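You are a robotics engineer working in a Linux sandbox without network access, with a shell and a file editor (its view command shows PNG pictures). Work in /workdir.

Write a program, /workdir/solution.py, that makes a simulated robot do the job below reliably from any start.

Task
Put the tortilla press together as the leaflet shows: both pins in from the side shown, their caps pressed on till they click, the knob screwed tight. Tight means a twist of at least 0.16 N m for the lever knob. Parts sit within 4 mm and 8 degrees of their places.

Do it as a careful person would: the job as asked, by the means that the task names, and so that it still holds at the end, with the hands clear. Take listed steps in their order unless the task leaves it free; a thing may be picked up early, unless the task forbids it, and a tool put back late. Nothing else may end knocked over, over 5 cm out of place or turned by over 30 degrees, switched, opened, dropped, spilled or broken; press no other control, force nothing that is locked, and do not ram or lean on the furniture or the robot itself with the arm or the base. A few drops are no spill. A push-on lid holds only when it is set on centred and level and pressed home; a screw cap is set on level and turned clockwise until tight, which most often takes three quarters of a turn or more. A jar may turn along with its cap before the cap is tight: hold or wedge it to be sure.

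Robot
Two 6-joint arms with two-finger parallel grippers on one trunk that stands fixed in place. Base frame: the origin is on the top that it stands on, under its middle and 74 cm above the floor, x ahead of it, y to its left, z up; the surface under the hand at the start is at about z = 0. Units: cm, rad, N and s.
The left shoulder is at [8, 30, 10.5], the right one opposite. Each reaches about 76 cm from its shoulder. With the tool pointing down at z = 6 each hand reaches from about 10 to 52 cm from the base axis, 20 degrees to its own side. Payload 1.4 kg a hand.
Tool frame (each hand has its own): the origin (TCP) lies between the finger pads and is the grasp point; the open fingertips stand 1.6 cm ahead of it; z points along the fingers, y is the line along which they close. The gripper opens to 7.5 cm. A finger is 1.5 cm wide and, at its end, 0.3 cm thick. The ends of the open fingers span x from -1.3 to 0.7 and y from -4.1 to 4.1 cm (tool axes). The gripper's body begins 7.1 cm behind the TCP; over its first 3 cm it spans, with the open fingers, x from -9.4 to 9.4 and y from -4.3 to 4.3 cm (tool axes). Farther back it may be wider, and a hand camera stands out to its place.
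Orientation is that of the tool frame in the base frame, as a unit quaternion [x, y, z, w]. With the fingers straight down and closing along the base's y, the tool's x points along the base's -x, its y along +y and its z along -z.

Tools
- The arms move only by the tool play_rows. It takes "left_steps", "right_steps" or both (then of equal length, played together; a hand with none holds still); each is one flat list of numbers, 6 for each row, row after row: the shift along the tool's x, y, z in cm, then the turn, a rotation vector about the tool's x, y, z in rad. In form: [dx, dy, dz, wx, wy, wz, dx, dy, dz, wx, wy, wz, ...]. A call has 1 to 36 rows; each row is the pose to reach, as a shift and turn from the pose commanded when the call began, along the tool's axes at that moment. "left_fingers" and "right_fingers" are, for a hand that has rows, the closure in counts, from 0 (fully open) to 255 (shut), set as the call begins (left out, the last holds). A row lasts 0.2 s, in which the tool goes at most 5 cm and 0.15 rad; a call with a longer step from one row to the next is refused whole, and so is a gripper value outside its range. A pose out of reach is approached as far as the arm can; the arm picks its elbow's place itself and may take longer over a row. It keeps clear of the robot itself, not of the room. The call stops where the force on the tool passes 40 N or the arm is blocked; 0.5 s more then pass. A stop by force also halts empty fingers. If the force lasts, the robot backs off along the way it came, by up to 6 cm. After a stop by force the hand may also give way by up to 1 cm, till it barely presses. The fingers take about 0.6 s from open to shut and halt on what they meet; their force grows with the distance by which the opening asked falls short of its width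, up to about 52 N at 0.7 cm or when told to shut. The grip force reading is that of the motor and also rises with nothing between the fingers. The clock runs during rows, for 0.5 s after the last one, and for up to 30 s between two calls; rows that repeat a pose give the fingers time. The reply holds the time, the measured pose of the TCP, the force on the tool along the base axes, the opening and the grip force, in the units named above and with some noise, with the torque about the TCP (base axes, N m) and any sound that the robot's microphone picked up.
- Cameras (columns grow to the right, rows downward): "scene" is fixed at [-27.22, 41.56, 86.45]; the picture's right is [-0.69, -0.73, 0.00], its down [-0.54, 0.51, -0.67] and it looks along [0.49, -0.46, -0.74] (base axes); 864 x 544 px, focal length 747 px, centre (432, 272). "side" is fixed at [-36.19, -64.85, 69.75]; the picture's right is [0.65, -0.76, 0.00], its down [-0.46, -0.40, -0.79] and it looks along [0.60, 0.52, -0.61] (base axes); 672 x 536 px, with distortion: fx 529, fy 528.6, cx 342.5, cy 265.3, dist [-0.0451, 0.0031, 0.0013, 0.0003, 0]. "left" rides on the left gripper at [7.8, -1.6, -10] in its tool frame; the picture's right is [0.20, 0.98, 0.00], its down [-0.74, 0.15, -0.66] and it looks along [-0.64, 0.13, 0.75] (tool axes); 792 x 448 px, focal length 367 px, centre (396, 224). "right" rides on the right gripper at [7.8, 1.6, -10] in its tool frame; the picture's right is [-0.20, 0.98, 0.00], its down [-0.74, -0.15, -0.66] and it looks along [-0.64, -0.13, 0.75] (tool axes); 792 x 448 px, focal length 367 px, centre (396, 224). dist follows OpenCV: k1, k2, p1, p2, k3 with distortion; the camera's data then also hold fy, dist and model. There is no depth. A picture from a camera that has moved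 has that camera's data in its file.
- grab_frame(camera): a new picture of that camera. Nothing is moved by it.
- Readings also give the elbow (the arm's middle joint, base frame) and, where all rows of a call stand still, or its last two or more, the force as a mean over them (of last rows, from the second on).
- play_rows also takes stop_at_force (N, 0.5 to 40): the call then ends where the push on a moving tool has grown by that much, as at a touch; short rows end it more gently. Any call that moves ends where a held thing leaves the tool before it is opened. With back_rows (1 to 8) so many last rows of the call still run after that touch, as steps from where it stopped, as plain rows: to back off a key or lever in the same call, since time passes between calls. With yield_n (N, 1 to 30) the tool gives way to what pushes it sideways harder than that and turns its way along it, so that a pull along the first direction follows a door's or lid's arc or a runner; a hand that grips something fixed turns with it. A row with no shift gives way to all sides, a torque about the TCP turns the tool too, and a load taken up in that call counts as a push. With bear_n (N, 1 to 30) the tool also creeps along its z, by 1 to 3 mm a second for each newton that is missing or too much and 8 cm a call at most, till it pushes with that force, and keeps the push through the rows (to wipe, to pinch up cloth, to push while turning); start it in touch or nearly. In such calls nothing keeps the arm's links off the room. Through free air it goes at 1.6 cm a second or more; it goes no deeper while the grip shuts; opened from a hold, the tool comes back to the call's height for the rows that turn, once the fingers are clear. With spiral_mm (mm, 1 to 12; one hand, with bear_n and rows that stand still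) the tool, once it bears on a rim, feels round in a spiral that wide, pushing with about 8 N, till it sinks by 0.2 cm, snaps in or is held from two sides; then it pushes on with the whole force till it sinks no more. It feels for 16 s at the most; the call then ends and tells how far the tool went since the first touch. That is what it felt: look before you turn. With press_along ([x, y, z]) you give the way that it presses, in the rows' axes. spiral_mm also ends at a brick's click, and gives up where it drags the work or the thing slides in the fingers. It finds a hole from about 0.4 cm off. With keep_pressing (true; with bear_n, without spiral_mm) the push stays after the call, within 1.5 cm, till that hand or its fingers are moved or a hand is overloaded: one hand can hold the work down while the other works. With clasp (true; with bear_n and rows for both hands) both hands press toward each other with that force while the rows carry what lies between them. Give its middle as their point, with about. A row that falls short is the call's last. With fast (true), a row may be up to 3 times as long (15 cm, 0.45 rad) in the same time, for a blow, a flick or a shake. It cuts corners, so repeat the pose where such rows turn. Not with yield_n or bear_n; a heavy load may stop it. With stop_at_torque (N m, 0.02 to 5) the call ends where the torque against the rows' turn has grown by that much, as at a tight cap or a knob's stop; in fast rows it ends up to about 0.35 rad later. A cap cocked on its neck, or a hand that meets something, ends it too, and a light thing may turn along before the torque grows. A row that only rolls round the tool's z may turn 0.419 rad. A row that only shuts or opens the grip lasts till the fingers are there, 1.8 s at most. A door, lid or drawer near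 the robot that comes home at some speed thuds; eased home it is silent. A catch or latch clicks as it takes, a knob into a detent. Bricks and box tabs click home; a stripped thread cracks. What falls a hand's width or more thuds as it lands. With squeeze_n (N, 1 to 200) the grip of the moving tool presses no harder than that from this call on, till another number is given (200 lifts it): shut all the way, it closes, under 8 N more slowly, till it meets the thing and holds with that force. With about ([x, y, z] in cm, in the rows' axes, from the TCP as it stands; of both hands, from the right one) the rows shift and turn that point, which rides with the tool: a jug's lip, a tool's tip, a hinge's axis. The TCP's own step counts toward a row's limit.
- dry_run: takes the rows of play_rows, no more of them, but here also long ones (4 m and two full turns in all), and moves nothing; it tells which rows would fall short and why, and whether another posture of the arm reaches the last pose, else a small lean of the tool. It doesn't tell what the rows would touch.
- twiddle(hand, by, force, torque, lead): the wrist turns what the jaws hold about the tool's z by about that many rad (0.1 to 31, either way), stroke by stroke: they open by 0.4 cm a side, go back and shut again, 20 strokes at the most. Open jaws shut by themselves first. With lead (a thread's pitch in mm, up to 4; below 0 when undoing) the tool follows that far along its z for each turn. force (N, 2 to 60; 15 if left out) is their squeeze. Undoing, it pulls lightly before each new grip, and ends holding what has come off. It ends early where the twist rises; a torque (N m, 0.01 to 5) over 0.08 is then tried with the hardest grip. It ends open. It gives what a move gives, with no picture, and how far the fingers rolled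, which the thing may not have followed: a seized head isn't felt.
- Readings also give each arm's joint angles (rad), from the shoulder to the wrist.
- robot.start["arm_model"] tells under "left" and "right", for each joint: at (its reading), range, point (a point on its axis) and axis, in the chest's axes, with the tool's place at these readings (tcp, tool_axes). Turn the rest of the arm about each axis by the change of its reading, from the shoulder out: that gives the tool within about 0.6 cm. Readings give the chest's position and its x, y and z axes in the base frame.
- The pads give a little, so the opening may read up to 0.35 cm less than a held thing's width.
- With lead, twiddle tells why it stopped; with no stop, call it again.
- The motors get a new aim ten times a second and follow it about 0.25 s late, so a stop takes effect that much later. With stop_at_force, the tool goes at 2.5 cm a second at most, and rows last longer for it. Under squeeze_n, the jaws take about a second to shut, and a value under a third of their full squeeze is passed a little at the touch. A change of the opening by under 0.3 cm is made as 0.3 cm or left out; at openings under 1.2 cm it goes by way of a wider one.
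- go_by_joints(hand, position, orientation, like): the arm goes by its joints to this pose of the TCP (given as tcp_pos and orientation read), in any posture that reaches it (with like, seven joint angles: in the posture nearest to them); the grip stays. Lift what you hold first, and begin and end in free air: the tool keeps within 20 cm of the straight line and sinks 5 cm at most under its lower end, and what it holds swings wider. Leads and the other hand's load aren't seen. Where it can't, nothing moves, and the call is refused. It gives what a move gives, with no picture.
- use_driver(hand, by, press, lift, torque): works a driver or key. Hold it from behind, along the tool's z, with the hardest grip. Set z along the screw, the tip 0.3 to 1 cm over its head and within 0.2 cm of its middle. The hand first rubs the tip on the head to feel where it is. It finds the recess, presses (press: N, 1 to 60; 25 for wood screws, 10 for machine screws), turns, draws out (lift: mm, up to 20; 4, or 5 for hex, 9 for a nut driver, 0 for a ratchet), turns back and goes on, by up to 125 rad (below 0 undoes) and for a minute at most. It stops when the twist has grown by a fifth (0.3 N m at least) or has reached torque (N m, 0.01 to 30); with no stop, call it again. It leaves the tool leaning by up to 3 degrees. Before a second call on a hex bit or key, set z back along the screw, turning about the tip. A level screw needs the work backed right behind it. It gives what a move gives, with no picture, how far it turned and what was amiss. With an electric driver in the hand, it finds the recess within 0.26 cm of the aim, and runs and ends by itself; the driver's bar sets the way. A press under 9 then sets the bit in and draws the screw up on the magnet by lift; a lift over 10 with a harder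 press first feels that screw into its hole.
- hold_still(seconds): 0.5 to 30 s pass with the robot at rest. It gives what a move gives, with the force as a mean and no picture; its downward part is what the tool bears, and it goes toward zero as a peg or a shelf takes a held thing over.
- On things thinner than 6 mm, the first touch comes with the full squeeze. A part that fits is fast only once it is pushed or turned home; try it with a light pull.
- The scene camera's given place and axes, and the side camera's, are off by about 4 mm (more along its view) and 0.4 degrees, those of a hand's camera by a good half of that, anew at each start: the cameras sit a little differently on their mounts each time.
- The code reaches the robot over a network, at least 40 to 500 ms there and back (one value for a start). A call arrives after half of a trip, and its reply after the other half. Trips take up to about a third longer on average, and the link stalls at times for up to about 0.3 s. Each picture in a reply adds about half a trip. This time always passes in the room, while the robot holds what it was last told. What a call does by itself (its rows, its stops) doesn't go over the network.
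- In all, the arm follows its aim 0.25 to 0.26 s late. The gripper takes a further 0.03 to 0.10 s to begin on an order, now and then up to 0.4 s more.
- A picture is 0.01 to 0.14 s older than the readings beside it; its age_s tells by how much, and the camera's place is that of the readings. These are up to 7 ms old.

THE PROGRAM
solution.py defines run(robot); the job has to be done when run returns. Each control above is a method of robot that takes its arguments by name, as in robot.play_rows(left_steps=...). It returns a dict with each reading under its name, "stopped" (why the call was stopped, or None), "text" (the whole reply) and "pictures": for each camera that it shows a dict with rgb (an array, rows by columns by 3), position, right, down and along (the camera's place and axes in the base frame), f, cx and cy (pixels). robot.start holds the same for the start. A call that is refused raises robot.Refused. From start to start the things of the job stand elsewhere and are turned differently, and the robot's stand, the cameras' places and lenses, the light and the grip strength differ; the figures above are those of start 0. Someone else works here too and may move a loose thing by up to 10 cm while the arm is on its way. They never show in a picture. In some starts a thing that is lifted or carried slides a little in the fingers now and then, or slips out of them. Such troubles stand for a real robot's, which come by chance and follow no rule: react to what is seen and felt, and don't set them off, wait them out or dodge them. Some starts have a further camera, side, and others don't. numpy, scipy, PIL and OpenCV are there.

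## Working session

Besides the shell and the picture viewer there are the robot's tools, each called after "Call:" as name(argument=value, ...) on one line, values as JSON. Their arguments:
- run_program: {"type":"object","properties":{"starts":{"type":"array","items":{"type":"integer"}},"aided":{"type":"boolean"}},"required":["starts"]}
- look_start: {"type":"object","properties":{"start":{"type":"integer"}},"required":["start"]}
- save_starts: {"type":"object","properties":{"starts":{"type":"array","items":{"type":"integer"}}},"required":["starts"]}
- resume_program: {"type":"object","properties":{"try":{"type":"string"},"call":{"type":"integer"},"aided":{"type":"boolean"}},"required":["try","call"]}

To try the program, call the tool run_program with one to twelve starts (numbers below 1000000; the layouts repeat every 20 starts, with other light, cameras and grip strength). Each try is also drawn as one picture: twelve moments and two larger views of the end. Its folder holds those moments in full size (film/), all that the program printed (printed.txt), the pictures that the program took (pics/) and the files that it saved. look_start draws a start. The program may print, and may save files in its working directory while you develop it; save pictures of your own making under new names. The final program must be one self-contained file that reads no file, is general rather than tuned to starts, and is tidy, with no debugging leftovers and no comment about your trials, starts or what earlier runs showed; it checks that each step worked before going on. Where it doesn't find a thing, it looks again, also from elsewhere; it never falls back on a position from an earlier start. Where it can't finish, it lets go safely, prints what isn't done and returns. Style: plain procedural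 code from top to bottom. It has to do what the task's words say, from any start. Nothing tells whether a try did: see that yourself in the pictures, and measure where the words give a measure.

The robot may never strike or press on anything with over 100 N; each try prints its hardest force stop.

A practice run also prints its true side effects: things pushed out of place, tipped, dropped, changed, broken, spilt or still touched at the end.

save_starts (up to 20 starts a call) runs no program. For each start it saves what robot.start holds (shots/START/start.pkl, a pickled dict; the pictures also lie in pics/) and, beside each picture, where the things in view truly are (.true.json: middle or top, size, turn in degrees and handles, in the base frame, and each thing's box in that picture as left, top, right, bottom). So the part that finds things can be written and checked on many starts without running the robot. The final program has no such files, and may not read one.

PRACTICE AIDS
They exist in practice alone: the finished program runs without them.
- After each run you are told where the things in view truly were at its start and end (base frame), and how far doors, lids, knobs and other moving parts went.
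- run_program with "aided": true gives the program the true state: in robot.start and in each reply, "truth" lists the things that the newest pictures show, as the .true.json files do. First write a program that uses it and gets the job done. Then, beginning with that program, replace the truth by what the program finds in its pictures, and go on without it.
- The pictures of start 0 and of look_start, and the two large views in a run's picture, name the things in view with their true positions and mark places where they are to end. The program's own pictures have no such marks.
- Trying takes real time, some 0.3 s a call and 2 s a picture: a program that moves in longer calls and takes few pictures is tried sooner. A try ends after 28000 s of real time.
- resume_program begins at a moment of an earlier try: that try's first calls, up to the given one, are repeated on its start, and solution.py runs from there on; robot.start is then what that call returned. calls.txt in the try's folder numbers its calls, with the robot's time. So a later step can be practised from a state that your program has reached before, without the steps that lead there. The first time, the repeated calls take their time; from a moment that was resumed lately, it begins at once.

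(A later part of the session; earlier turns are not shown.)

```bash
cd /workdir; cat src/c_vision.py
```

```text
# ---------------------------------------------------------------- fitting models to pictures

def project(pic, points):
    return points[..., :2] / np.maximum(points[..., 2:], 0.1) * pic['f'] + [pic['cx'] - 0.5, pic['cy'] - 0.5]


def add_gradients(pic):
    logs = np.log(cv2.GaussianBlur(pic['rgb'].astype(np.float32), (0, 0), 0.8) + 20)
    pic['colour'] = np.dstack([logs.mean(2), 1.2 * (logs[..., 0] - logs[..., 2]), 1.2 * (logs[..., 0] - logs[..., 1])])
    pic['gx'], pic['gy'] = cv2.Scharr(pic['colour'], -1, 1, 0) / 32, cv2.Scharr(pic['colour'], -1, 0, 1) / 32
    pic['grain'] = 0.012 + 2 * float(np.median(norm(pic['gx'][::3, ::3], axis=2)))
    return pic


def mask_robot(pic):
    """Mark the pixels that show the robot itself."""
    mask, view = np.zeros(pic['rgb'].shape[:2], np.uint8), inv(pic['pose'])
    for hand in HANDS:
        own = hand == pic['camera']
        opening = max(gap(hand), WIDTH[kind(held_by(hand))] - 0.1 if held_by(hand) else 0)
        rack = list(itertools.product((-5, 0.9), (-opening / 2 - 2.5, max(opening / 2 + 2.5, 3.8)), (-5.7, -8)))
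        for piece in finger_pieces(opening) + [rack]:
            corners = apply(view @ tool_pose(hand), piece)
            if corners[:, 2].min() > 1:
                rim = cv2.convexHull(project(pic, corners).round().astype(np.int32))
                cv2.fillConvexPoly(mask, rim, 1)
                cv2.polylines(mask, [rim], True, 1, 5 if own else 9)
        if not own:
            for *centre, r in body_balls(hand, true_joints(hand), opening)[6:]:
                c = apply(view, centre)
                if c[2] > 1.5 * r:
                    cv2.circle(mask, project(pic, c).round().astype(int).tolist(), int(r * pic['f'] / c[2]), 1, -1)
    pic['mask'] = mask
    pic.pop('maps', None)


def prepare(camera, raw):
    pic = dict(camera=camera, rgb=np.asarray(raw['rgb']), f=raw['f'], cx=raw['cx'], cy=raw['cy'], pose=camera_reading(raw))
    if raw.get('dist') is not None:
        lenses = [np.array([[raw['f'], 0, raw['cx'] - 0.5], [0, fy, raw['cy'] - 0.5], [0, 0, 1]])
                  for fy in (raw.get('fy', raw['f']), raw['f'])]
        pic['rgb'] = cv2.undistort(pic['rgb'], lenses[0], np.array(raw['dist'], float), None, lenses[1])
    if camera in HANDS:
        note_joints(camera, pic['pose'] @ inv(S[camera]['camera']))
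        pic['pose'] = tool_pose(camera) @ mount(camera)
    mask_robot(pic)
    return add_gradients(pic)


def snap(camera):
    return prepare(camera, S['robot'].grab_frame(camera=camera)['pictures'][camera])


def edge_strength(gx, gy, nx, ny, grain):
    """How much the colours change across a direction rather than along it, from 0 to 1, and the raw change."""
    across, along = gx * nx + gy * ny, gy * nx - gx * ny
    across, along = [np.sqrt(np.einsum('...k,...k', g, g)) for g in (across, along)]
    return np.maximum(across - along, 0) / (across + grain), across


PAD = 100


def edge_maps(pic):
    """Blurred edge strength for eight directions, at half size and padded."""
    if 'maps' not in pic:
        layers = []
        for a in np.arange(8, dtype=np.float32) * np.float32(np.pi / 8):
            s = edge_strength(pic['gx'], pic['gy'], np.cos(a), np.sin(a), pic['grain'])[0]
            s[pic['mask'] > 0] = 0
            s = cv2.GaussianBlur(cv2.dilate(s, np.ones((3, 3))), (0, 0), 1.5)[::2, ::2]
            s = s - 0.5 * cv2.blur(s, (15, 15))
            s[pic['mask'][::2, ::2] > 0] = 0.12
            layers.append(s)
        pic['maps'] = np.pad(np.array(layers), ((0, 0), (PAD, PAD), (PAD, PAD)), constant_values=0.12)
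    return pic['maps']


def slide_template(maps, uv, normals, weights, reach):
    """The mean edge strength under a template for every shift of up to reach map cells."""
    layers = np.round(np.arctan2(normals[:, 1], normals[:, 0]) * 8 / np.pi).astype(int) % 8
    n = 2 * reach + 1
    corners = np.clip(np.round(uv / 2).astype(int) + PAD - reach, 0, [maps.shape[2] - n, maps.shape[1] - n])
    total = np.zeros((n, n), np.float32)
    for layer, (i, j), w in zip(layers.tolist(), corners.tolist(), (weights / weights.sum()).tolist()):
        total += w * maps[layer, j:j + n, i:i + n]
    return total


def edges_in_view(pic, shape, T, others=()):
    """The edge rows of a shape at pose T (camera axes) that nothing hides."""
    eye = inv(T)[:3, 3]
    edges = outline(shape, eye)
    points = apply(T, edges[:, :3])
    uv = project(pic, points).round().astype(int)
    height, width = pic['mask'].shape
    ok = (points[:, 2] > 1) & (uv > 3).all(1) & (uv < [width - 4, height - 4]).all(1)
    ok[ok] = pic['mask'][uv[ok, 1], uv[ok, 0]] == 0
    ok[ok] = ~hidden(shape, eye, edges[ok, :3])
    for other, back in others:
        ok[ok] = ~hidden(other, back[:3, 3], apply(back, points[ok]))
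    return edges[ok]


def draw_edges(pic, edges, T):
    """Edge points in camera axes and in the picture, with their normals there and their weights."""
    points = apply(T, edges[:, :3])
    uv = project(pic, points)
    along = project(pic, points + 0.01 * edges[:, 3:6] @ T[:3, :3].T) - uv
    weights = edges[:, 6] * np.clip(norm(along, axis=1) * 100 * points[:, 2] / pic['f'], 1e-3, 1)
    return points, uv, unit(along[:, ::-1] * [-1, 1]), weights


def pixel_rates(pic, points, normals, centre):
    """How far edge points move along their normals for a shift of their shape and a turn about centre."""
    g = np.column_stack([normals, -(normals * points[:, :2]).sum(1) / points[:, 2]]) * pic['f'] / points[:, 2:]
    return np.hstack([g, np.cross(points - centre, g)])


def edge_peaks(pic, uv, normals, reach):
    """Offsets and strengths of the picture's edges along each point's normal."""
    d = np.arange(-reach, reach + 0.1, 0.5)
    nx, ny = normals[:, :1].astype(np.float32), normals[:, 1:].astype(np.float32)
    x, y = (uv[:, :1] + nx * d).astype(np.float32), (uv[:, 1:] + ny * d).astype(np.float32)
    gx, gy = [sum(cv2.remap(pic[g], x + k * ny, y - k * nx, cv2.INTER_CUBIC) for k in (-1.5, 0, 1.5)) / 3 for g in ('gx', 'gy')]
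    strength, raw = edge_strength(gx, gy, nx[..., None], ny[..., None], pic['grain'])
    strength *= cv2.remap(pic['mask'], x, y, cv2.INTER_NEAREST) == 0
    a, b, c = raw[:, :-2], raw[:, 1:-1], raw[:, 2:]
    peak = (b > a) & (b >= c)
    return d[1:-1] + peak * 0.25 * (a - c) / np.minimum(a - 2 * b + c, -1e-9), strength[:, 1:-1] * peak


def refine(pic, shape, T, prior, info, others, widths):
    """Pull a pose onto the picture's edges. Gives the pose, how well it matches, and its information."""
    score, H = 0., info
    for width in widths:
        edges = edges_in_view(pic, shape, T, others)
        if len(edges) < 12:
            return T, 0., info
        _, uv, normals, weights = draw_edges(pic, edges, T)
        offsets, strengths = edge_peaks(pic, uv, normals, int(2.5 * width + 1))
        rows = np.arange(len(uv))
        for _ in range(5):
            points = apply(T, edges[:, :3])
            misses = offsets - ((project(pic, points) - uv) * normals).sum(1)[:, None]
            votes = strengths * np.exp(-0.5 * (misses / width) ** 2)
            best = votes.argmax(1)
            A, w = pixel_rates(pic, points, normals, T[:3, 3]), weights * votes[rows, best] / width ** 2
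            H = A.T @ (A * w[:, None]) + info
            T = moved(T, np.linalg.solve(H, A.T @ (w * misses[rows, best]) + info @ diff(T, prior)))
            score = (weights * votes[rows, best]).sum() / (weights.sum() + 3)
    return T, score, H


def locate(pic, shape, prior, cov, others=(), tries=40):
    """The best fit of a shape near a prior pose: rough guesses are slid over the picture, the best refined."""
    rng, info = np.random.default_rng(0), inv(cov)
    edges = edges_in_view(pic, shape, prior, others)
    if len(edges) < 12:
        return prior, 0., info
    edges = edges[rng.permutation(len(edges))[:160]]
    points, uv, normals, weights = draw_edges(pic, edges, prior)
    middle = np.average(points, 0, weights)
    G = pixel_rates(pic, np.array([middle, middle]), np.eye(2), prior[:3, 3])
    pixel_cov = G @ cov @ G.T
    K = cov @ G.T @ inv(pixel_cov)
    A = pixel_rates(pic, points, normals, prior[:3, 3])
    guesses = [(np.inf, prior)]
    if np.sqrt(((A @ cov) * A).sum(1).max()) > 2.5:
        reach = int(min(PAD - 1, 2 + 1.5 * np.sqrt(pixel_cov.diagonal().max())))
        shifts = 2 * np.dstack(np.meshgrid(*[np.arange(-reach, reach + 1)] * 2))
        cost = 0.003 * ((shifts @ inv(pixel_cov)) * shifts).sum(2)
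        for k, d in enumerate(rng.standard_normal((tries, 6)) @ np.linalg.cholesky(cov).T):
            d = (d - K @ G @ d) * (k > 0)
            _, uv, normals, weights = draw_edges(pic, edges, moved(prior, d))
            scores = slide_template(edge_maps(pic), uv, normals, weights, reach) - cost
            best = np.unravel_index(scores.argmax(), scores.shape)
            goal = np.average(uv, 0, weights) + shifts[best]
            for _ in range(3):
                d = d + K @ (goal - np.average(project(pic, apply(moved(prior, d), edges[:, :3])), 0, weights))
            guesses.append((scores[best], moved(prior, d)))
        guesses.sort(key=lambda guess: -guess[0])

    def merit(fit):
        return fit[1] - 0.003 * diff(prior, fit[0]) @ info @ diff(prior, fit[0])

    best = max((refine(pic, shape, T, prior, info, others, (3.5, 2.2, 1.5)) for _, T in guesses[:6]), key=merit)
    return refine(pic, shape, best[0], prior, info, others, (1.5, 1.5))


def in_the_way(pic, name=None):
    """The known things but one, each with the camera's pose in its axes."""
    return [(MODELS[kind(other)], inv(place(other)) @ pic['pose']) for other in S['things'] if other != name]


GOOD_FIT = dict(base=0.42, plate=0.42, lever=0.42, pin=0.36, cap=0.4, knob=0.36)


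def match(pic, name):
    """Fit a thing in a picture near where it is believed to be: a score (0: not there) and the filter's update."""
    hand = pic['camera'] if pic['camera'] in HANDS else None

    def pose_of(x):
        return inv(tool_pose(hand, x) @ mount(hand, x) if hand else pic['pose']) @ place(name, x)

    prior, J, cov = predict(pose_of, set(slots_of(hand or 'table') + slots_of(name)))
    if hand:
        pic['pose'] = tool_pose(hand) @ mount(hand)
    else:
        cov = cov + spread(np.eye(3), 0.7, 0.4)
    loose = np.degrees(np.sqrt(np.trace(cov[3:, 3:]))) > 3
    T, score, H = locate(pic, MODELS[kind(name)], prior, cov, in_the_way(pic, name), 100 if loose else 25)
    surprise = diff(prior, T) @ inv(cov) @ diff(prior, T)
    if parent(name) == 'table':
        score = min(score, likeness(pic, kind(name), T))
    seen = score > GOOD_FIT[kind(name)] and surprise < 45
    trace('match', pic, name, prior, T, score, surprise, seen)
    return score * seen, (pose_of, J, cov, T, inv(H))


def observe(pic, name):
    """Learn from a picture where a thing is, allowing that it may have been pushed or have slid. False if it isn't seen."""
    score, update = match(pic, name)
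    before = S['P'].copy()
    doubt(name, *(((0.4, 0.02, 0.4), (0.3, 8, 0.3)) if parent(name) in HANDS else ((0.8, 0.8, 0.05), (0.5, 0.5, 6))))
    loose_score, loose_update = match(pic, name)
    if loose_score > score + 0.05:
        score, update = loose_score, loose_update
    else:
        S['P'] = before
    if score:
        correct(*update)
    trace('observe', pic, name, score, update is loose_update)
    return score > 0


def observe_fingers(pic):
    """Learn how the camera sits on its mount from the wide open fingers."""
    hand = pic['camera']

    def pose_of(x):
        return inv(mount(hand, x))

    bare = dict(pic, mask=np.zeros_like(pic['mask']))
    bare.pop('maps', None)
    bare['mask'][int(pic['cy'] + 0.38 * pic['f']):] = 1
    prior, J, cov = predict(pose_of, ARM_SLOT[hand] + MOUNT)
    cov = cov + spread(prior[:3, :3], (0.03, 0.01, 0.06), 0.15)
    T, score, H = locate(bare, OPEN_FINGERS, prior, cov, tries=20)
    if score > 0.4:
        correct(pose_of, J, cov, T, inv(H))
        pic['pose'] = tool_pose(hand) @ mount(hand)
        mask_robot(pic)
    trace('fingers', hand, score, S['x'][ARM_SLOT[hand] + MOUNT])


# ---------------------------------------------------------------- finding things

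def colours_at(pic, T, points):
    """Brightness, red over blue and red over green (logarithms) at those of a thing's points that are in view."""
    uv = project(pic, apply(T, points)).round().astype(int)
    uv = uv[(uv >= 0).all(1) & (uv < pic['mask'].shape[::-1]).all(1)]
    uv = uv[pic['mask'][uv[:, 1], uv[:, 0]] == 0]
    return pic['colour'][uv[:, 1], uv[:, 0]]


def is_red(colours):
    return (colours[..., 2] > 0.6) & (colours[..., 2] > 0.72 * colours[..., 1])


def share_in_view(pic, shape, T):
    eye = inv(T)[:3, 3]
    return len(edges_in_view(pic, shape, T)) / max(1, (~hidden(shape, eye, outline(shape, eye)[:, :3])).sum())


def likeness(pic, what, T):
    """A bound on a fit's score: a cap must be red, the knob brown, and a pin must be grey and have a head."""
    cloud = np.array(list(itertools.product((-0.5, 0, 0.5), repeat=3))) * dict(knob=2, pin=(5, 0.2, 0.2)).get(what, 1)
    colours = colours_at(pic, T, cloud + MIDDLE[what])
    warmth = colours[:, 1]
    right = dict(cap=is_red(colours), knob=(warmth > 0.4) & ~is_red(colours), pin=np.abs(warmth - 0.25) < 0.5).get(what)
    if right is not None and right.sum() <= 0.55 * len(right):
        return 0.
    if what == 'pin':
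        return refine(pic, PIN_HEAD, T, T, 1e9 * np.eye(6), (), (1.5,))[1] * min(1, 0.3 + share_in_view(pic, PIN_HEAD, T)) + 0.05
    return 1.


def top_view(pic, corner, size, z, scale):
    """The picture laid onto the level z: its columns run along x and its rows along y, scale to the cm."""
    x, y = np.meshgrid(*[corner[k] + np.arange(int(size[k] * scale)) / scale for k in (0, 1)])
    points = apply(inv(pic['pose']), np.dstack([x, y, np.full_like(x, z)]))
    uv = project(pic, points).astype(np.float32)
    blur = np.clip(0.4 * pic['f'] / np.median(norm(points, axis=2)) / scale, 0.3, 3)
    rgb = cv2.remap(cv2.GaussianBlur(pic['rgb'], (0, 0), blur), uv, None, cv2.INTER_LINEAR, borderMode=cv2.BORDER_REPLICATE)
    mask = cv2.remap(pic['mask'], uv, None, cv2.INTER_NEAREST, borderValue=1)
    mask[points[..., 2] < 1] = 1
    return add_gradients(dict(rgb=rgb, mask=mask))


def find_trays(pics):
    """The two dark blue trays: rectangles that are blue inside and have wood round them."""
    corner, size, scale, evidence = np.array([0., -75.]), (70, 150), 2, 0
    for pic in pics:
        top = top_view(pic, corner, size, 1.2, scale)
        warmth = top['colour'][..., 1]
        evidence = evidence + (top['mask'] == 0) * (np.clip(-warmth / 0.2, 0, 1) - np.clip((warmth - 0.45) / 0.2, 0, 1))
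    x, y = np.meshgrid(*[np.arange(-25 * scale, 25 * scale + 1) / scale] * 2)
    headings, scores = np.arange(-21, 21.1, 1.5), []
    for a in headings:
        out = (np.abs(apply(turn(z=-a), np.dstack([x, y, 0 * x]))[..., :2]) - TRAY_HALF).max(2)
        kernel = np.select([out < -2, out < 0, out < 2], [0.2, 1, -0.7], 0)
        scores.append(cv2.filter2D(evidence.astype(np.float32), -1, kernel / np.abs(kernel).sum() / len(pics)))
    scores, found = np.array(scores), []
    for _ in HANDS:
        k, j, i = np.unravel_index(scores.argmax(), scores.shape)
        if scores[k, j, i] < 0.15:
            return False
        found.append(shift(*(corner + np.array([i, j]) / scale)) @ turn(z=headings[k]))
        scores[:, max(0, j - 40 * scale):j + 40 * scale] = -1
    S['trays'] = dict(zip(HANDS, sorted(found, key=lambda T: -T[1, 3])))
    return True


SEARCH = dict(base=(5, 6), plate=(5, 6), lever=(5, 4), pin=(12, 6), cap=(16, 15), knob=(10, 360))  # scale, heading step


def lying(what, x, y, a):
    """The pose of a thing that lies with its middle over x, y."""
    return shift(x, y, floor_at((x, y)) * (what != 'base') + REST_HEIGHT[what]) @ turn(z=a) @ shift(-MIDDLE[what][0])


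def sweep(pic, what, centre, half):
    """Rough places of a lying thing within half of centre: its outline is slid over a top view at every heading."""
    (scale, step), shape, eye = SEARCH[what], MODELS[what], pic['pose'][:3, 3]
    cells = np.ceil(np.array(half) / (0.25 * eye[2] + 2)).astype(int)
    cell = np.array(half) / cells
    rim = norm(shape['edges'][:, :3] - MIDDLE[what], axis=1).max() + 1.5
    corner, z = np.array(centre[:2]) - half - rim, apply(lying(what, *centre[:2], 0), MIDDLE[what])[2]
    top = top_view(pic, corner, 2 * (np.array(half) + rim), z, scale)
    maps, reach, found = edge_maps(top), int(cell.max() * scale / 2) + 1, []
    for index in np.ndindex(*cells):
        middle = corner + rim + (2 * np.array(index) + 1) * cell
        (i0, j0), (i1, j1) = ((middle + np.outer((-1, 1), cell) - corner) * scale).astype(int)
        if top['mask'][j0:j1 + 1, i0:i1 + 1].all():
            continue
        for a in range(0, 360, step):
            T = lying(what, *middle, a)
            local_eye = apply(inv(T), eye)
            edges = outline(shape, local_eye)
            edges = edges[::len(edges) // 300 + 1]
            edges = edges[~hidden(shape, local_eye, edges[:, :3])]
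            rays = apply(T, np.array([edges[:, :3], edges[:, :3] + 0.01 * edges[:, 3:6]])) - eye
            uv, ahead = (eye[:2] + rays[..., :2] * (z - eye[2]) / rays[..., 2:] - corner) * scale
            weights = edges[:, 6] * np.clip(norm(ahead - uv, axis=1) * 100 / scale, 1e-3, 1)
            scores = slide_template(maps, uv, (ahead - uv)[:, ::-1] * [-1, 1], weights, reach)
            for _ in range(2):
                j, i = np.unravel_index(scores.argmax(), scores.shape)
                found.append((scores[j, i], *(middle + (np.array([i, j]) - reach) * 2 / scale), a))
                cv2.circle(scores, (int(i), int(j)), scale, -1, -1)
    distinct = []
    for _, x, y, a in sorted(found, reverse=True):
        if len(distinct) < 8 and all(np.hypot(x - u, y - v) > 1.5 or abs(wrap(a - b)) > 25 for u, v, b in distinct):
            distinct.append((x, y, a))
    return distinct


def red_spots(pic, centre, half):
    """The middles of red patches of a cap's size."""
    corner, scale = np.array(centre[:2]) - half, 6
    top = top_view(pic, corner, 2 * np.array(half), 1.2, scale)
    red = (is_red(top['colour']) & (top['mask'] == 0)).astype(np.uint8)
    _, _, stats, middles = cv2.connectedComponentsWithStats(cv2.morphologyEx(red, cv2.MORPH_CLOSE, np.ones((3, 3))))
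    return [corner + m / scale for m, area in zip(middles[1:], stats[1:, cv2.CC_STAT_AREA] / scale ** 2) if 1 < area < 9]


def search(pic, what, centre, half):
    """Fits (score, pose) of a lying thing within half of centre, the best first."""
    if what == 'cap':
        rough = [guess for spot in red_spots(pic, centre, half)[:6] for guess in sweep(pic, what, spot, (0.6, 0.6))[:4]]
    else:
        rough = sweep(pic, what, centre, half)
    view, shape, fits = inv(pic['pose']), MODELS[what], []
    height, tilt = (0.7, 3) if pic['camera'] in HANDS else (0.2, 0.5)
    for x, y, a in rough:
        prior = view @ lying(what, x, y, a)
        info = inv(spread(prior[:3, :3], (1, 1, height), (tilt, tilt, 8)))
        T, score, _ = refine(pic, shape, prior, prior, info, (), (5, 3.5, 2.2, 1.5) if pic['camera'] in HANDS else (2.2, 1.5, 1))
        score = min(score * min(1, 0.4 + share_in_view(pic, shape, T)), likeness(pic, what, T))
        if score > 0.2:
            ray = pic['pose'][:3, :3] @ apply(T, MIDDLE[what])
            z = apply(lying(what, x, y, a), MIDDLE[what])[2]
            x, y, _ = pic['pose'][:3, 3] + ray * (z - pic['pose'][2, 3]) / ray[2]
            fits.append((score, lying(what, x, y, heading(pic['pose'] @ T))))
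    return sorted(fits, key=lambda fit: -fit[0])
```

```bash
cd /workdir; cat src/d_motion.py
```

```text
# ---------------------------------------------------------------- keeping clear

def rim_distance(points):
    """How far points are from the nearest tray rim, seen from above."""
    return np.min([np.abs((np.abs(apply(inv(T), points)[..., :2]) - TRAY_HALF).max(-1) + 0.6) - 0.6
                   for T in S['trays'].values()], 0)


def room_distance(points):
    """How far points are from the table, the trays, the trunk, and the room kept free round the trays for what stands there."""
    x, y, z = np.moveaxis(points, -1, 0)
    left, right = [S['trays'][hand][:2, 3] for hand in HANDS]
    beyond = np.maximum(y - left[1], right[1] - y) - TRAY_HALF[1]
    far = max(left[0], right[0]) + TRAY_HALF[0]
    return np.min([z - TRAY_FLOOR, np.maximum(rim_distance(points), z - 1.6),
                   np.maximum(2.5 - beyond, z - 7.5), np.maximum(7 - beyond, z - 12.5),
                   np.maximum((far + 0.5 * z - x) / 1.12, np.abs(y - (left[1] + right[1]) / 2) - 23),
                   np.hypot(x + 0.3 * np.maximum(z - 8, 0), y) - np.where(z < 10, 5.5, 3.5)], 0)


def things_distance(points, ignore=()):
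    d = np.full(len(points), 20.)
    for name in S['things']:
        if name not in ignore:
            local = apply(inv(place(name)), points)
            corners = MODELS[kind(name)]['edges'][:, :3]
            near = (np.maximum(corners.min(0) - local, local - corners.max(0)) < 10).all(1)
            if near.any():
                d[near] = np.minimum(d[near], distance_to(MODELS[kind(name)], local[near]))
    return d


def between(a, b):
    """The least gap between each ball of a and the balls of b."""
    return (norm(a[..., None, :3] - b[..., None, :, :3], axis=-1) - b[..., None, :, 3]).min(-1) - a[..., 3]


def claimed(hand):
    """The balls round an arm where it is and where it is about to go."""
    return body_balls(hand, [true_joints(hand)] + S[hand]['ahead'], gap(hand)).reshape(-1, 4)


def clearance(hand, joints, opening, ignore=()):
    """The room left round an arm for each row of true joint angles. Fingers and load may come 1 cm nearer than the rest."""
    held = held_by(hand)
    balls = body_balls(hand, joints, opening)
    room = between(balls[:, HAND_BALLS], balls[:, SHOULDER_BALLS]).min(1)
    allowance = np.zeros(balls.shape[1])
    allowance[FINGER_BALLS], allowance[SHOULDER_BALLS] = 1, 9
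    if held and held not in ignore:
        points = MODELS[kind(held)]['edges'][:, :3]
        points = apply(relative(held, hand), points[::len(points) // 40 + 1])
        cargo = apply(chain(hand, joints)[0], points)
        balls = np.hstack([balls, np.pad(cargo, ((0, 0), (0, 0), (0, 1)))])
        allowance = np.r_[allowance, np.ones(len(points))]
    things = things_distance(balls[..., :3].reshape(-1, 3), (held, *ignore)).reshape(balls.shape[:2])
    fixed = np.minimum(room_distance(balls[..., :3]), things) - balls[..., 3] + allowance
    if OTHER[hand] not in ignore:
        fixed = np.minimum(fixed, between(balls, claimed(OTHER[hand])))
    return np.minimum(room, fixed.min(1))


def can_be_at(hand, T, opening, ignore=(), margin=0.1):
    """Whether a hand reaches a pose and has room there, once the other arm is out of the way."""
    q, spare = solve_arm(hand, T)
    return spare > margin and clearance(hand, [q], opening, (OTHER[hand], *ignore))[0] > 0.7


# ---------------------------------------------------------------- moving

STIFFNESS = np.array([8000, 8000, 8000, 1000, 1000, 1000.])  # of the joints, N cm a rad
STICTION = np.array([6, 10, 12, 7, 4, 4]) / 1000             # rad
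DOWN = frame(R=np.diag([-1., 1, -1]))


def take_in(reply):
    """Note a reply's readings, and whether a click was heard."""
    S['reply'] = reply
    S['clicked'] |= any(line.startswith('heard') and ('snap' in line or 'click' in line) for line in reply['text'].split('\n'))
    for hand in HANDS:
        note_joints(hand, tool_reading(reply, hand))
    return reply


def check_grips():
    for hand in HANDS:
        name = held_by(hand)
        if name and gap(hand) < 0.5 * WIDTH[kind(name)]:
            T = place(name)
            believe(name, 'table', lying(kind(name), *apply(T, MIDDLE[kind(name)])[:2], heading(T)), 3, 20)
            raise RuntimeError(f'the {kind(name)} slipped out of the {hand} hand')


def play(paths, **options):
    """Lead one or both hands through lists of poses as they are read. False if that was cut short."""
    n = max(map(len, paths.values()))
    for first in range(0, n, 20):
        part = {hand: [poses[k * len(poses) // n] for k in range(first, min(n, first + 20))] for hand, poses in paths.items()}
        steps = {hand + '_steps': [float(v) for T in poses for v in diff(np.eye(4), inv(S[hand]['command']) @ T)]
                 for hand, poses in part.items()}
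        reply = take_in(S['robot'].play_rows(**steps, **options))
        cut = reply['stopped'] or 'out of reach' in reply['text']
        for hand, poses in part.items():
            S[hand]['command'] = tool_reading(reply, hand) if cut else poses[-1]
        trace('play', part, options, reply)
        if cut:
            take_in(S['robot'].hold_still(seconds=0.5))
        check_grips()
        if cut:
            return False
    return True


def rows(hand, stations, pace=4.):
    """Rows of at most pace cm from the commanded pose through a list of true joint angles."""
    q = solve_arm(hand, S[hand]['command'], S[hand]['q'])[0]
    q, poses = q + joint_errors(hand, q, S['x']), [S[hand]['command']]
    for goal in stations:
        n, longest = 0, 2
        while longest > 1:
            n = max(n + 1, int(n * longest))
            leg = [as_read(hand, step) for step in np.linspace(q, goal, n + 1)[1:]]
            longest = max(max(norm(d[:3]) / pace, norm(d[3:]) / 0.14) for d in map(diff, poses[-1:] + leg, leg))
        q, poses = goal, poses + leg
    return poses[1:]


def joints_at(hand, T):
    q, margin = solve_arm(hand, T, S[hand]['q'])
    if margin < -0.06:
        raise RuntimeError(f'the {hand} hand cannot reach')
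    return q


def straight(hand, T):
    """Joint angles along the straight line from where the tool is to T."""
    here = tool_pose(hand)
    d = diff(here, T)
    n = int(max(norm(d[:3]) / 3, norm(d[3:]) / 0.13)) + 1
    return [joints_at(hand, moved(here, d * (k + 1) / n)) for k in range(n)]


def glide(hand, T, pace=1.5, **options):
    return play({hand: rows(hand, straight(hand, T), pace)}, **options)


def dither(q):
    """A fading tremble about q that frees the joints from their friction."""
    return [q + a * STICTION for a in (1, 1, -0.75, -0.75, 0.5, 0.5, -0.25, -0.25, 0)]


def creep(hand, *stations):
    """Go slowly through joint angles that may lie beyond a touch, trembling at each."""
    return play({hand: rows(hand, [q for station in stations for q in dither(station)], 0.4)})


def settle(hand, T, tolerance=0.1, pace=1.5):
    """Bring the tool to T through free air, and take out what it rests off its command."""
    for k in range(4):
        stations = straight(hand, T)
        if not play({hand: rows(hand, stations + dither(stations[-1]), pace)}):
            return False
        miss = diff(tool_pose(hand), T)
        trace('settle', hand, miss)
        if norm(miss[:3]) > 2:
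            return False
        miss = norm(miss * [1, 1, 1, 5, 5, 5])
        command = S[hand]['command']
        S[hand]['command'] = moved(command, np.clip(miss / 0.2, 0.3, 1) * diff(command, tool_reading(S['reply'], hand)))
        if miss < tolerance:
            break
    return miss < 0.3


def pushing(hand, T, point, force):
    """The joint angles to command so that the springy arm, held up at T, pushes on a point without tilting."""
    q = joints_at(hand, T)
    _, axes, points = chain(hand, q)
    return q + np.cross(axes, point - points) @ force / STIFFNESS


def relax(*hands):
    """Command the hands to where they are, so that they stop pushing."""
    play({hand: rows(hand, [true_joints(hand)], 1.5) for hand in hands})


def fingers(hand, opening):
    return {hand + '_fingers': int(round(255 * (1 - opening / 7.5)))}


def set_fingers(hand, opening, **options):
    play({hand: [S[hand]['command']] * 3}, **fingers(hand, opening), **options)


def raised(hand, q, z):
    T = chain(hand, q)[0]
    limits = S[hand]['range']
    return np.clip(solve_arm(hand, shift(z=max(0, z - T[2, 3])) @ T, q)[0], np.minimum(q, limits[:, 0] + 0.1),
                   np.maximum(q, limits[:, 1] - 0.1))


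def route(hand, goal, opening):
    """Stations in joint angles that lead to goal clear of everything, or None: direct, raised, or found by random trees."""
    start, limits, rng = true_joints(hand), S[hand]['range'], S['rng']
    ends = clearance(hand, [start, goal], opening) - 0.4

    def free(*stations):
        joints = np.vstack([np.linspace(a, b, int(np.abs(b - a).max() / 0.04) + 2) for a, b in zip(stations, stations[1:])])
        needed = np.min([end + 8 * np.abs(joints - q)[:, :5].max(1) for end, q in zip(ends, (start, goal))], 0)
        return (clearance(hand, joints, opening) > np.minimum(needed, 2.5)).all()

    if ends[1] < 0:
        return None
    if free(start, goal):
        return [goal]
    for z in (9, 12, 15, 19):
        stations = [raised(hand, start, z), raised(hand, goal, z), goal]
        if free(start, *stations):
            return stations
    trees = [[start]], [[goal]]
    for k in range(300):
        path = trees[k % 2][rng.integers(len(trees[k % 2]))]
        q = np.clip(path[-1] + rng.normal(0, 0.25, 6) - (0, 0.1, 0, 0, 0, 0), limits[:, 0] + 0.1, limits[:, 1] - 0.1)
        if q[2] > 0.8 and free(path[-1], q):
            trees[k % 2].append(path + [q])
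            meeting = min(trees[1 - k % 2], key=lambda other: norm((other[-1] - q)[:4]))
            if free(q, meeting[-1]):
                stations = (path + [q] + meeting[::-1])[::1 - 2 * (k % 2)]
                for j in range(len(stations) - 2, 0, -1):
                    if free(stations[j - 1], stations[j + 1]):
                        del stations[j]
                return stations[1:]
    return None


def follow(hand, stations, opening=None):
    poses = rows(hand, [q for q in stations for _ in range(2)][:-1], 3 if held_by(hand) else 4.8)
    options = {} if opening is None else fingers(hand, opening)
    wait = [S[hand]['command']] * (0 if opening is None else int(abs(opening - gap(hand)) / 3))
    if not play({hand: wait + poses}, **options):
        raise RuntimeError(f'the {hand} hand was stopped on its way')
    reading = tool_reading(S['reply'], hand)
    if norm(diff(S[hand]['command'], reading)[:3]) > 0.5:
        S[hand]['command'] = reading


def travel(hand, T, opening=None, ask=True):
    """Go to T by a free way, asking the other hand to make room if need be; empty fingers take an opening."""
    goal, margin = solve_arm(hand, T)
    stations = route(hand, goal, gap(hand) if opening is None else opening) if margin > 0 else None
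    if stations:
        follow(hand, stations, opening)
    elif margin > 0 and ask and not held_by(OTHER[hand]):
        park(OTHER[hand])
        travel(hand, T, opening, ask=False)
    else:
        raise RuntimeError(f'the {hand} hand found no free way')


def approach(hand, poses, opening=None):
    """Travel to the first pose, where the hand is clear of the work, and keep the room for the others free."""
    withdraw(hand)
    joints = [solve_arm(hand, T)[0] for T in poses]
    if between(body_balls(hand, joints, gap(hand)), claimed(OTHER[hand])).min() < 3 and not held_by(OTHER[hand]):
        park(OTHER[hand])
    travel(hand, poses[0], opening)
    S[hand]['ahead'] = joints


def withdraw(hand):
    """Go straight back to where the last approach ended."""
    joints, S[hand]['ahead'] = S[hand]['ahead'], []
    if joints:
        glide(hand, chain(hand, joints[0])[0], 1)


def park(hand):
    """Take a hand out of the other one's way, to hang over its own side."""
    if abs(tool_pose(hand)[1, 3]) < 27 or tool_pose(hand)[2, 3] < 9:
        travel(hand, shift(30, SIDE[hand] * 31, 16) @ DOWN @ turn(y=-15), ask=False)


# ---------------------------------------------------------------- looking

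def landmarks(name, near=None, within=4.):
    """Some points on a thing, all over it or near a place."""
    points = apply(place(name), MODELS[kind(name)]['edges'][:, :3])
    if near is not None:
        points = points[norm(points - near, axis=1) < within]
    return points[::len(points) // 16 + 1]


def viewpoints(hand, marks, side, distance, opening):
    """Reachable tool poses, the best first, from which the hand's camera sees marks ({thing: points}) from a side."""
    rng, n = S['rng'], 8000
    points = np.vstack(list(marks.values()))
    centre, camera = points.mean(0), mount(hand)
    out = centre - S[hand]['point'][0]
    tilts = np.c_[rng.normal(0, 0.4, (n, 2)), np.zeros(n)]
    yaws = np.outer(np.arctan2(out[1], out[0]) + rng.uniform(-2.3, 2.3, n), (0, 0, 1))
    R = Rotation.from_rotvec(yaws).as_matrix() @ DOWN[:3, :3] @ Rotation.from_rotvec(tilts).as_matrix()
    rays = np.c_[rng.uniform(-0.7, 0.7, n), rng.uniform(-0.45, 0.15, n), np.ones(n)]
    ranges = distance + rng.exponential(5, n)
    sights = np.einsum('nij,nj->ni', R @ camera[:3, :3], unit(rays))
    eyes = centre - sights * ranges[:, None]
    origins = eyes - R @ camera[:3, 3]
    local = np.einsum('nji,npj->npi', R, points - origins[:, None])
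    seen = apply(inv(camera), local)
    lost = (np.abs(seen[..., :2]) > seen[..., 2:] * [0.95, 0.52]).any(2)
    own_fingers = model(*[hull(piece) for piece in finger_pieces(opening)])
    lost |= hidden(own_fingers, camera[:3, 3], local.reshape(-1, 3)).reshape(lost.shape)
    cost = 2 * ranges / distance + (np.arccos(-sights @ unit(side)) / 0.6) ** 2 + 0.5 * rays[:, 0] ** 2 + 0.3 * norm(tilts, axis=1)
    cost += 0.15 * norm(R - tool_pose(hand)[:3, :3], axis=(1, 2))
    own = body_balls(hand, true_joints(hand), opening)[HAND_BALLS]
    own[:, :3] = apply(inv(tool_pose(hand)), own[:, :3])
    other = body_balls(OTHER[hand], true_joints(OTHER[hand]), gap(OTHER[hand]))
    free, taken = [], claimed(OTHER[hand])
    for k in np.argsort(cost + 5 * lost.mean(1))[:2500]:
        T = frame(origins[k], R[k])
        balls = np.c_[apply(T, own[:, :3]), own[:, 3]]
        if (balls[:, 2] - balls[:, 3]).min() < (6 if opening > 7 else 3) or between(balls, taken).min() < 3:
            continue
        q, margin = solve_arm(hand, T)
        if margin < 0.12 or clearance(hand, [q], opening)[0] < 3:
            continue
        lines = points - eyes[k]
        along = np.clip((other[:, :3] - eyes[k]) @ lines.T / (lines ** 2).sum(1), 0, 1)
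        lost[k] |= (norm(eyes[k] + along[..., None] * lines - other[:, None, :3], axis=2) < 0.9 * other[:, 3:]).any(0)
        owners = np.repeat(list(marks), [len(p) for p in marks.values()])
        for name in S['things']:
            back = inv(place(name))
            lost[k] |= hidden(MODELS[kind(name)], apply(back, eyes[k]), apply(back, points)) & (owners != name)
        free.append((cost[k] + 5 * lost[k].mean(), k, T))
        if len(free) == 25:
            break
    return [T for _, _, T in sorted(free)]


def view(hand, marks, side, distance, opening=1.3):
    """Take a picture of marks with an empty hand's camera."""
    for T in viewpoints(hand, marks, side, distance, opening)[:9:3]:
        stations = route(hand, solve_arm(hand, T)[0], opening)
        if stations:
            follow(hand, stations, opening)
            pic = snap(hand)
            if gap(hand) > 7.45:
                observe_fingers(pic)
            return pic
    return None
```

```bash
cd /workdir; cat src/e_handling.py
```

```text
# ---------------------------------------------------------------- searching

USER = dict(base='right', plate='left', lever='right', pin='right', cap='left', knob='right')
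VIEW_DISTANCE = dict(base=26, plate=23, lever=24, pin=17, cap=17, knob=18)


def overview():
    return [snap(camera) for camera in ('scene', 'side') if camera in S['cameras']]


def usual_area(what):
    """The middle and half size of the area where a kind of part is laid out."""
    if what == 'base':
        return np.mean([T[:2, 3] for T in S['trays'].values()], 0) - (3, 0), (18, 11)
    return S['trays'][USER[what]][:2, 3], TRAY_HALF


def new_fits(pic, name, centre, half):
    """Fits of a lying thing, but for those that only show another, known thing."""
    eye, fits = pic['pose'][:3, 3], []
    for score, T in search(pic, kind(name), centre, half):
        middle = apply(T, MIDDLE[kind(name)])
        twins = [apply(place(other), MIDDLE[kind(name)]) for other in S['things'] if other != name and kind(other) == kind(name)]
        if all(norm(np.cross(twin - eye, unit(middle - eye))) > (1.3 if kind(name) == 'cap' else 3) for twin in twins):
            fits.append((score, T))
    return fits


def guesses(hand, name, last):
    """Poses to look for a thing at: where it was, what the fixed cameras show, then all over the table."""
    what = kind(name)
    centre, half = usual_area(what)
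    if last is not None:
        yield last
    for area in ((centre, half), ((28, usual_area('base')[0][1]), (26, 48))):
        tried = []
        fits = [fit for pic in overview() for fit in new_fits(pic, name, *area)]
        for score, T in sorted(fits, key=lambda fit: -fit[0]):
            if score > 0.33 and len(tried) < 3 and all(norm(diff(T, other) * [1, 1, 1, 5, 5, 5 * (what == 'base')]) > 7 for other in tried):
                tried.append(T)
                yield T
    spots = list(itertools.product((14, 28, 42), usual_area('base')[0][1] + np.arange(-2.5, 2.6) * 15))
    for x, y in sorted(spots, key=lambda spot: norm(spot - (centre if last is None else last[:2, 3])))[:12]:
        yield lying(what, x, y, 0)


def recognise(pic, name, guess):
    """Take the best fit of a lying thing round a guess, if there is a good one."""
    what, results, before = kind(name), [], (dict(S['things']), S['x'].copy(), S['P'].copy())
    for k, T in enumerate([guess] + [T for _, T in new_fits(pic, name, apply(guess, MIDDLE[what]), (10, 10))[:3]]):
        believe(name, 'table', T, (1.2, 1.2, 0.06), (0.3, 2 if what in ('pin', 'cap') else 0.3, 7))
        results.append((match(pic, name)[0], k, T))
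    score, _, T = max(results)
    believe(name, 'table', T, (1.2, 1.2, 0.06), (0.3, 2 if what in ('pin', 'cap') else 0.3, 7))
    found = score > GOOD_FIT[what] + 0.07
    if found:
        correct(*match(pic, name)[1])
    else:
        S['things'], S['x'], S['P'] = before
    trace('observe', pic, name, score * found, 'new')
    return found


def find(hand, name):
    """Look for a lying thing until a hand's camera shows it."""
    what = kind(name)
    last = level(place(name)) if name in S['things'] else None
    for guess in guesses(hand, name, last):
        marks = apply(guess, MODELS[what]['edges'][::len(MODELS[what]['edges']) // 12, :3])
        ring = apply(guess, MIDDLE[what]) + 4 * spokes(np.array([0, 0, 1.]), 8)
        pic = view(hand, {name: np.vstack([marks, ring])}, (-0.3, 0.35 * SIDE[hand] * (what == 'base'), 1), VIEW_DISTANCE[what], 7.5)
        if pic and recognise(pic, name, guess):
            return
    raise RuntimeError(f'the {what} was not found')


def look_at_base(hand, side):
    pic = view(hand, {'base': landmarks('base')}, side, VIEW_DISTANCE['base'], 7.5)
    return bool(pic) and observe(pic, 'base')


def survey():
    """Find the trays and the large parts, and learn the arms' errors by looking at them from several sides."""
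    if not find_trays(overview()):
        play({hand: rows(hand, [S[hand]['q'] + (0, -0.5, 0, -0.2, 0, 0)]) for hand in HANDS})
        if not find_trays(overview()):
            raise RuntimeError('the trays were not found')
    find('right', 'base')
    for hand, side in (('right', (0.6, -0.5, 1)), ('right', (-0.6, -1, 1)), ('left', (-0.3, 0.35, 1)), ('left', (0.6, 0.6, 1))):
        park(OTHER[hand])
        if not look_at_base(hand, side):
            find(hand, 'base')
    for name in ('plate', 'lever', 'knob'):
        find(USER[name], name)
    pic = snap('scene')
    for name in ('base', 'plate', 'lever'):
        score, update = match(pic, name)
        trace('observe', pic, name, score, False)
        if score:
            correct(*update)


# ---------------------------------------------------------------- picking up and putting down

def gripping(point, yaw=0., roll=0., lean=0., pad=0.):
    """The tool's pose with a spot on its pads at a point: pointing down, then leant forward, rolled and yawed."""
    return shift(*point) @ turn(z=yaw) @ turn(x=roll) @ DOWN @ turn(y=-lean) @ shift(z=-pad)


ROLLS = (0, -12, 12, -24, 24)
GRIPS = dict(
    base=[gripping((x, 0, z - 0.2), yaw, 0, lean, 0.3) for lean in (10, 30, -10) for x, z in (LOW, TALL) for yaw in (0, 180)],
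    plate=[gripping((-0.7, 0, 2.45), yaw, 0, lean, 0.7) for yaw in (0, 180) for lean in (0, 15)],
    lever=[gripping((-11.3, 0, 0), yaw, 0, lean, 0.95) for yaw in (0, 180) for lean in (0, 15)],
    pin=[gripping((-0.1, 0, 0), yaw, 0, lean, 0.95) for yaw in (0, -7, -14, 180) for lean in (15, 7, 0, -7)],
    cap=[gripping((-0.15, 0, 0), yaw, 0, lean, 1) for yaw in (0, 10, 180) for lean in (25, 15, 7, 0)],
    knob=[gripping((0, 0, 2.45), yaw, 0, 0, 0.6) for yaw in (0, 30, -30, 60, -60, 90, -90, 120, -120, 150, -150, 180)])


def wide(what):
    """The opening with which a part is approached."""
    return min(7.5, WIDTH[what] + 2.6)


def resting(name):
    """A lying thing's pose; a round thing's is given with its z up, the knob's with no heading."""
    T = place(name)
    return frame(T[:3, 3]) if name == 'knob' else level(T) if kind(name) in ('pin', 'cap') else T


def usable_grips(hand, name, goals):
    """The grips with which a thing can be taken through all poses of one of the goals."""
    what = kind(name)
    return [G for G in GRIPS[what] if any(all(can_be_at(hand, T @ G, WIDTH[what], THINGS) for T in goal) for goal in goals)]


def first_grip(hand, name, grips, *poses, margin=0.1):
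    return next((G for G in grips if all(can_be_at(hand, T @ G, wide(kind(name)), [name], margin) for T in poses)), None)


def free_spots(name):
    """Poses in which a thing could lie clear of the rims and of the other things, the nearest first."""
    what, here = kind(name), apply(place(name), MIDDLE[kind(name)])
    points = MODELS[what]['edges'][::6, :3]
    for dx, dy in sorted(itertools.product(np.arange(-16, 17, 2), repeat=2), key=norm):
        for a in sorted(range(-180, 180, 15), key=lambda a: abs(wrap(a - dict(pin=90, cap=-90).get(what, 0)))):
            T = lying(what, here[0] + dx, here[1] + dy, a)
            spread_out = apply(T, points)
            if rim_distance(spread_out).min() > 1.2 and room_distance(spread_out + (0, 0, 3)).min() > 1.5 \
                    and things_distance(spread_out, [name]).min() > 2:
                yield T


def grasp(hand, name, G):
    """Shut the fingers on a thing, looking at it on the way down."""
    what = kind(name)
    travel(hand, shift(z=5) @ resting(name) @ G, wide(what))
    for height in (2.2, 0):
        if not observe(snap(hand), name):
            glide(hand, shift(z=5 - 2 * height) @ tool_pose(hand))
            find(hand, name)
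            raise RuntimeError(f'the {what} had moved')
        goal = shift(z=height) @ resting(name) @ G
        if not glide(hand, goal, stop_at_force=12) or not height and not settle(hand, goal, 0.13 if what in ('pin', 'cap') else 0.3):
            glide(hand, shift(z=5) @ goal)
            raise RuntimeError(f'the fingers met something at the {what}')
    set_fingers(hand, WIDTH[what] + 0.5)
    set_fingers(hand, 0)
    trace('grasp', hand, name, diff(inv(G), relative(name, hand)))
    if not -0.5 < gap(hand) - WIDTH[what] < 0.25:
        set_fingers(hand, wide(what))
        glide(hand, shift(z=5) @ tool_pose(hand))
        raise RuntimeError(f'the grip on the {what} failed')
    squared = inv(G) @ turn(z=wrap(2 * heading(G)) / 2)
    believe(name, hand, squared, (0.2, 0.03, 0.2), (0.5, 2.5, 0.5))


def let_go(hand, on='table', spare=2.):
    """Stop pushing, open the fingers and lift them off the thing, which then counts as lying on another."""
    name = held_by(hand)
    relax(hand)
    T = relative(name, on)
    if on == 'table':
        T = lying(kind(name), *apply(T, MIDDLE[kind(name)])[:2], heading(T))
    believe(name, on, T, *(((0.7, 0.7, 0.05), (0.3, 0.3, 4)) if on == 'table' else (0.2, 1.5)))
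    set_fingers(hand, min(7.5, WIDTH[kind(name)] + spare))
    S[hand]['ahead'] = []
    glide(hand, shift(z=4) @ tool_pose(hand))


def holding(name, pose):
    """The tool's pose that puts the thing it holds at a pose."""
    return pose @ inv(relative(name, parent(name)))


def set_down(hand, pose):
    name = held_by(hand)
    travel(hand, holding(name, shift(z=3) @ pose))
    settle(hand, holding(name, shift(z=1) @ pose), 0.3)
    glide(hand, holding(name, shift(z=-0.4) @ pose), 0.5)
    let_go(hand)


def pick_up(name, goals):
    """Lift a thing in a grip that suits one of the goals; where none can be had, lay it down better first."""
    hand = USER[kind(name)]
    if parent(name) == hand:
        return
    park(OTHER[hand])
    if name not in S['things']:
        find(hand, name)
    useful = usable_grips(hand, name, goals)
    if not useful:
        raise RuntimeError(f'the place for the {kind(name)} is out of reach')
    for _ in range(3):
        G, spot = first_grip(hand, name, useful, resting(name)), None
        if G is None:
            possible = [G for G in GRIPS[kind(name)] if first_grip(hand, name, [G], resting(name)) is not None]
            spots = (T for T in free_spots(name) if possible and first_grip(hand, name, useful, T, margin=0.25) is not None)
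            spot = next((T for T in spots if first_grip(hand, name, possible, T) is not None), None)
            if spot is None:
                raise RuntimeError(f'the {kind(name)} cannot be gripped where it lies')
            G = first_grip(hand, name, possible, spot)
        grasp(hand, name, G)
        glide(hand, shift(z=4.5) @ tool_pose(hand), 1)
        observe(snap(hand), name)
        if spot is None:
            return
        set_down(hand, spot)
    raise RuntimeError(f'the {kind(name)} could not be turned to a good grip')
```

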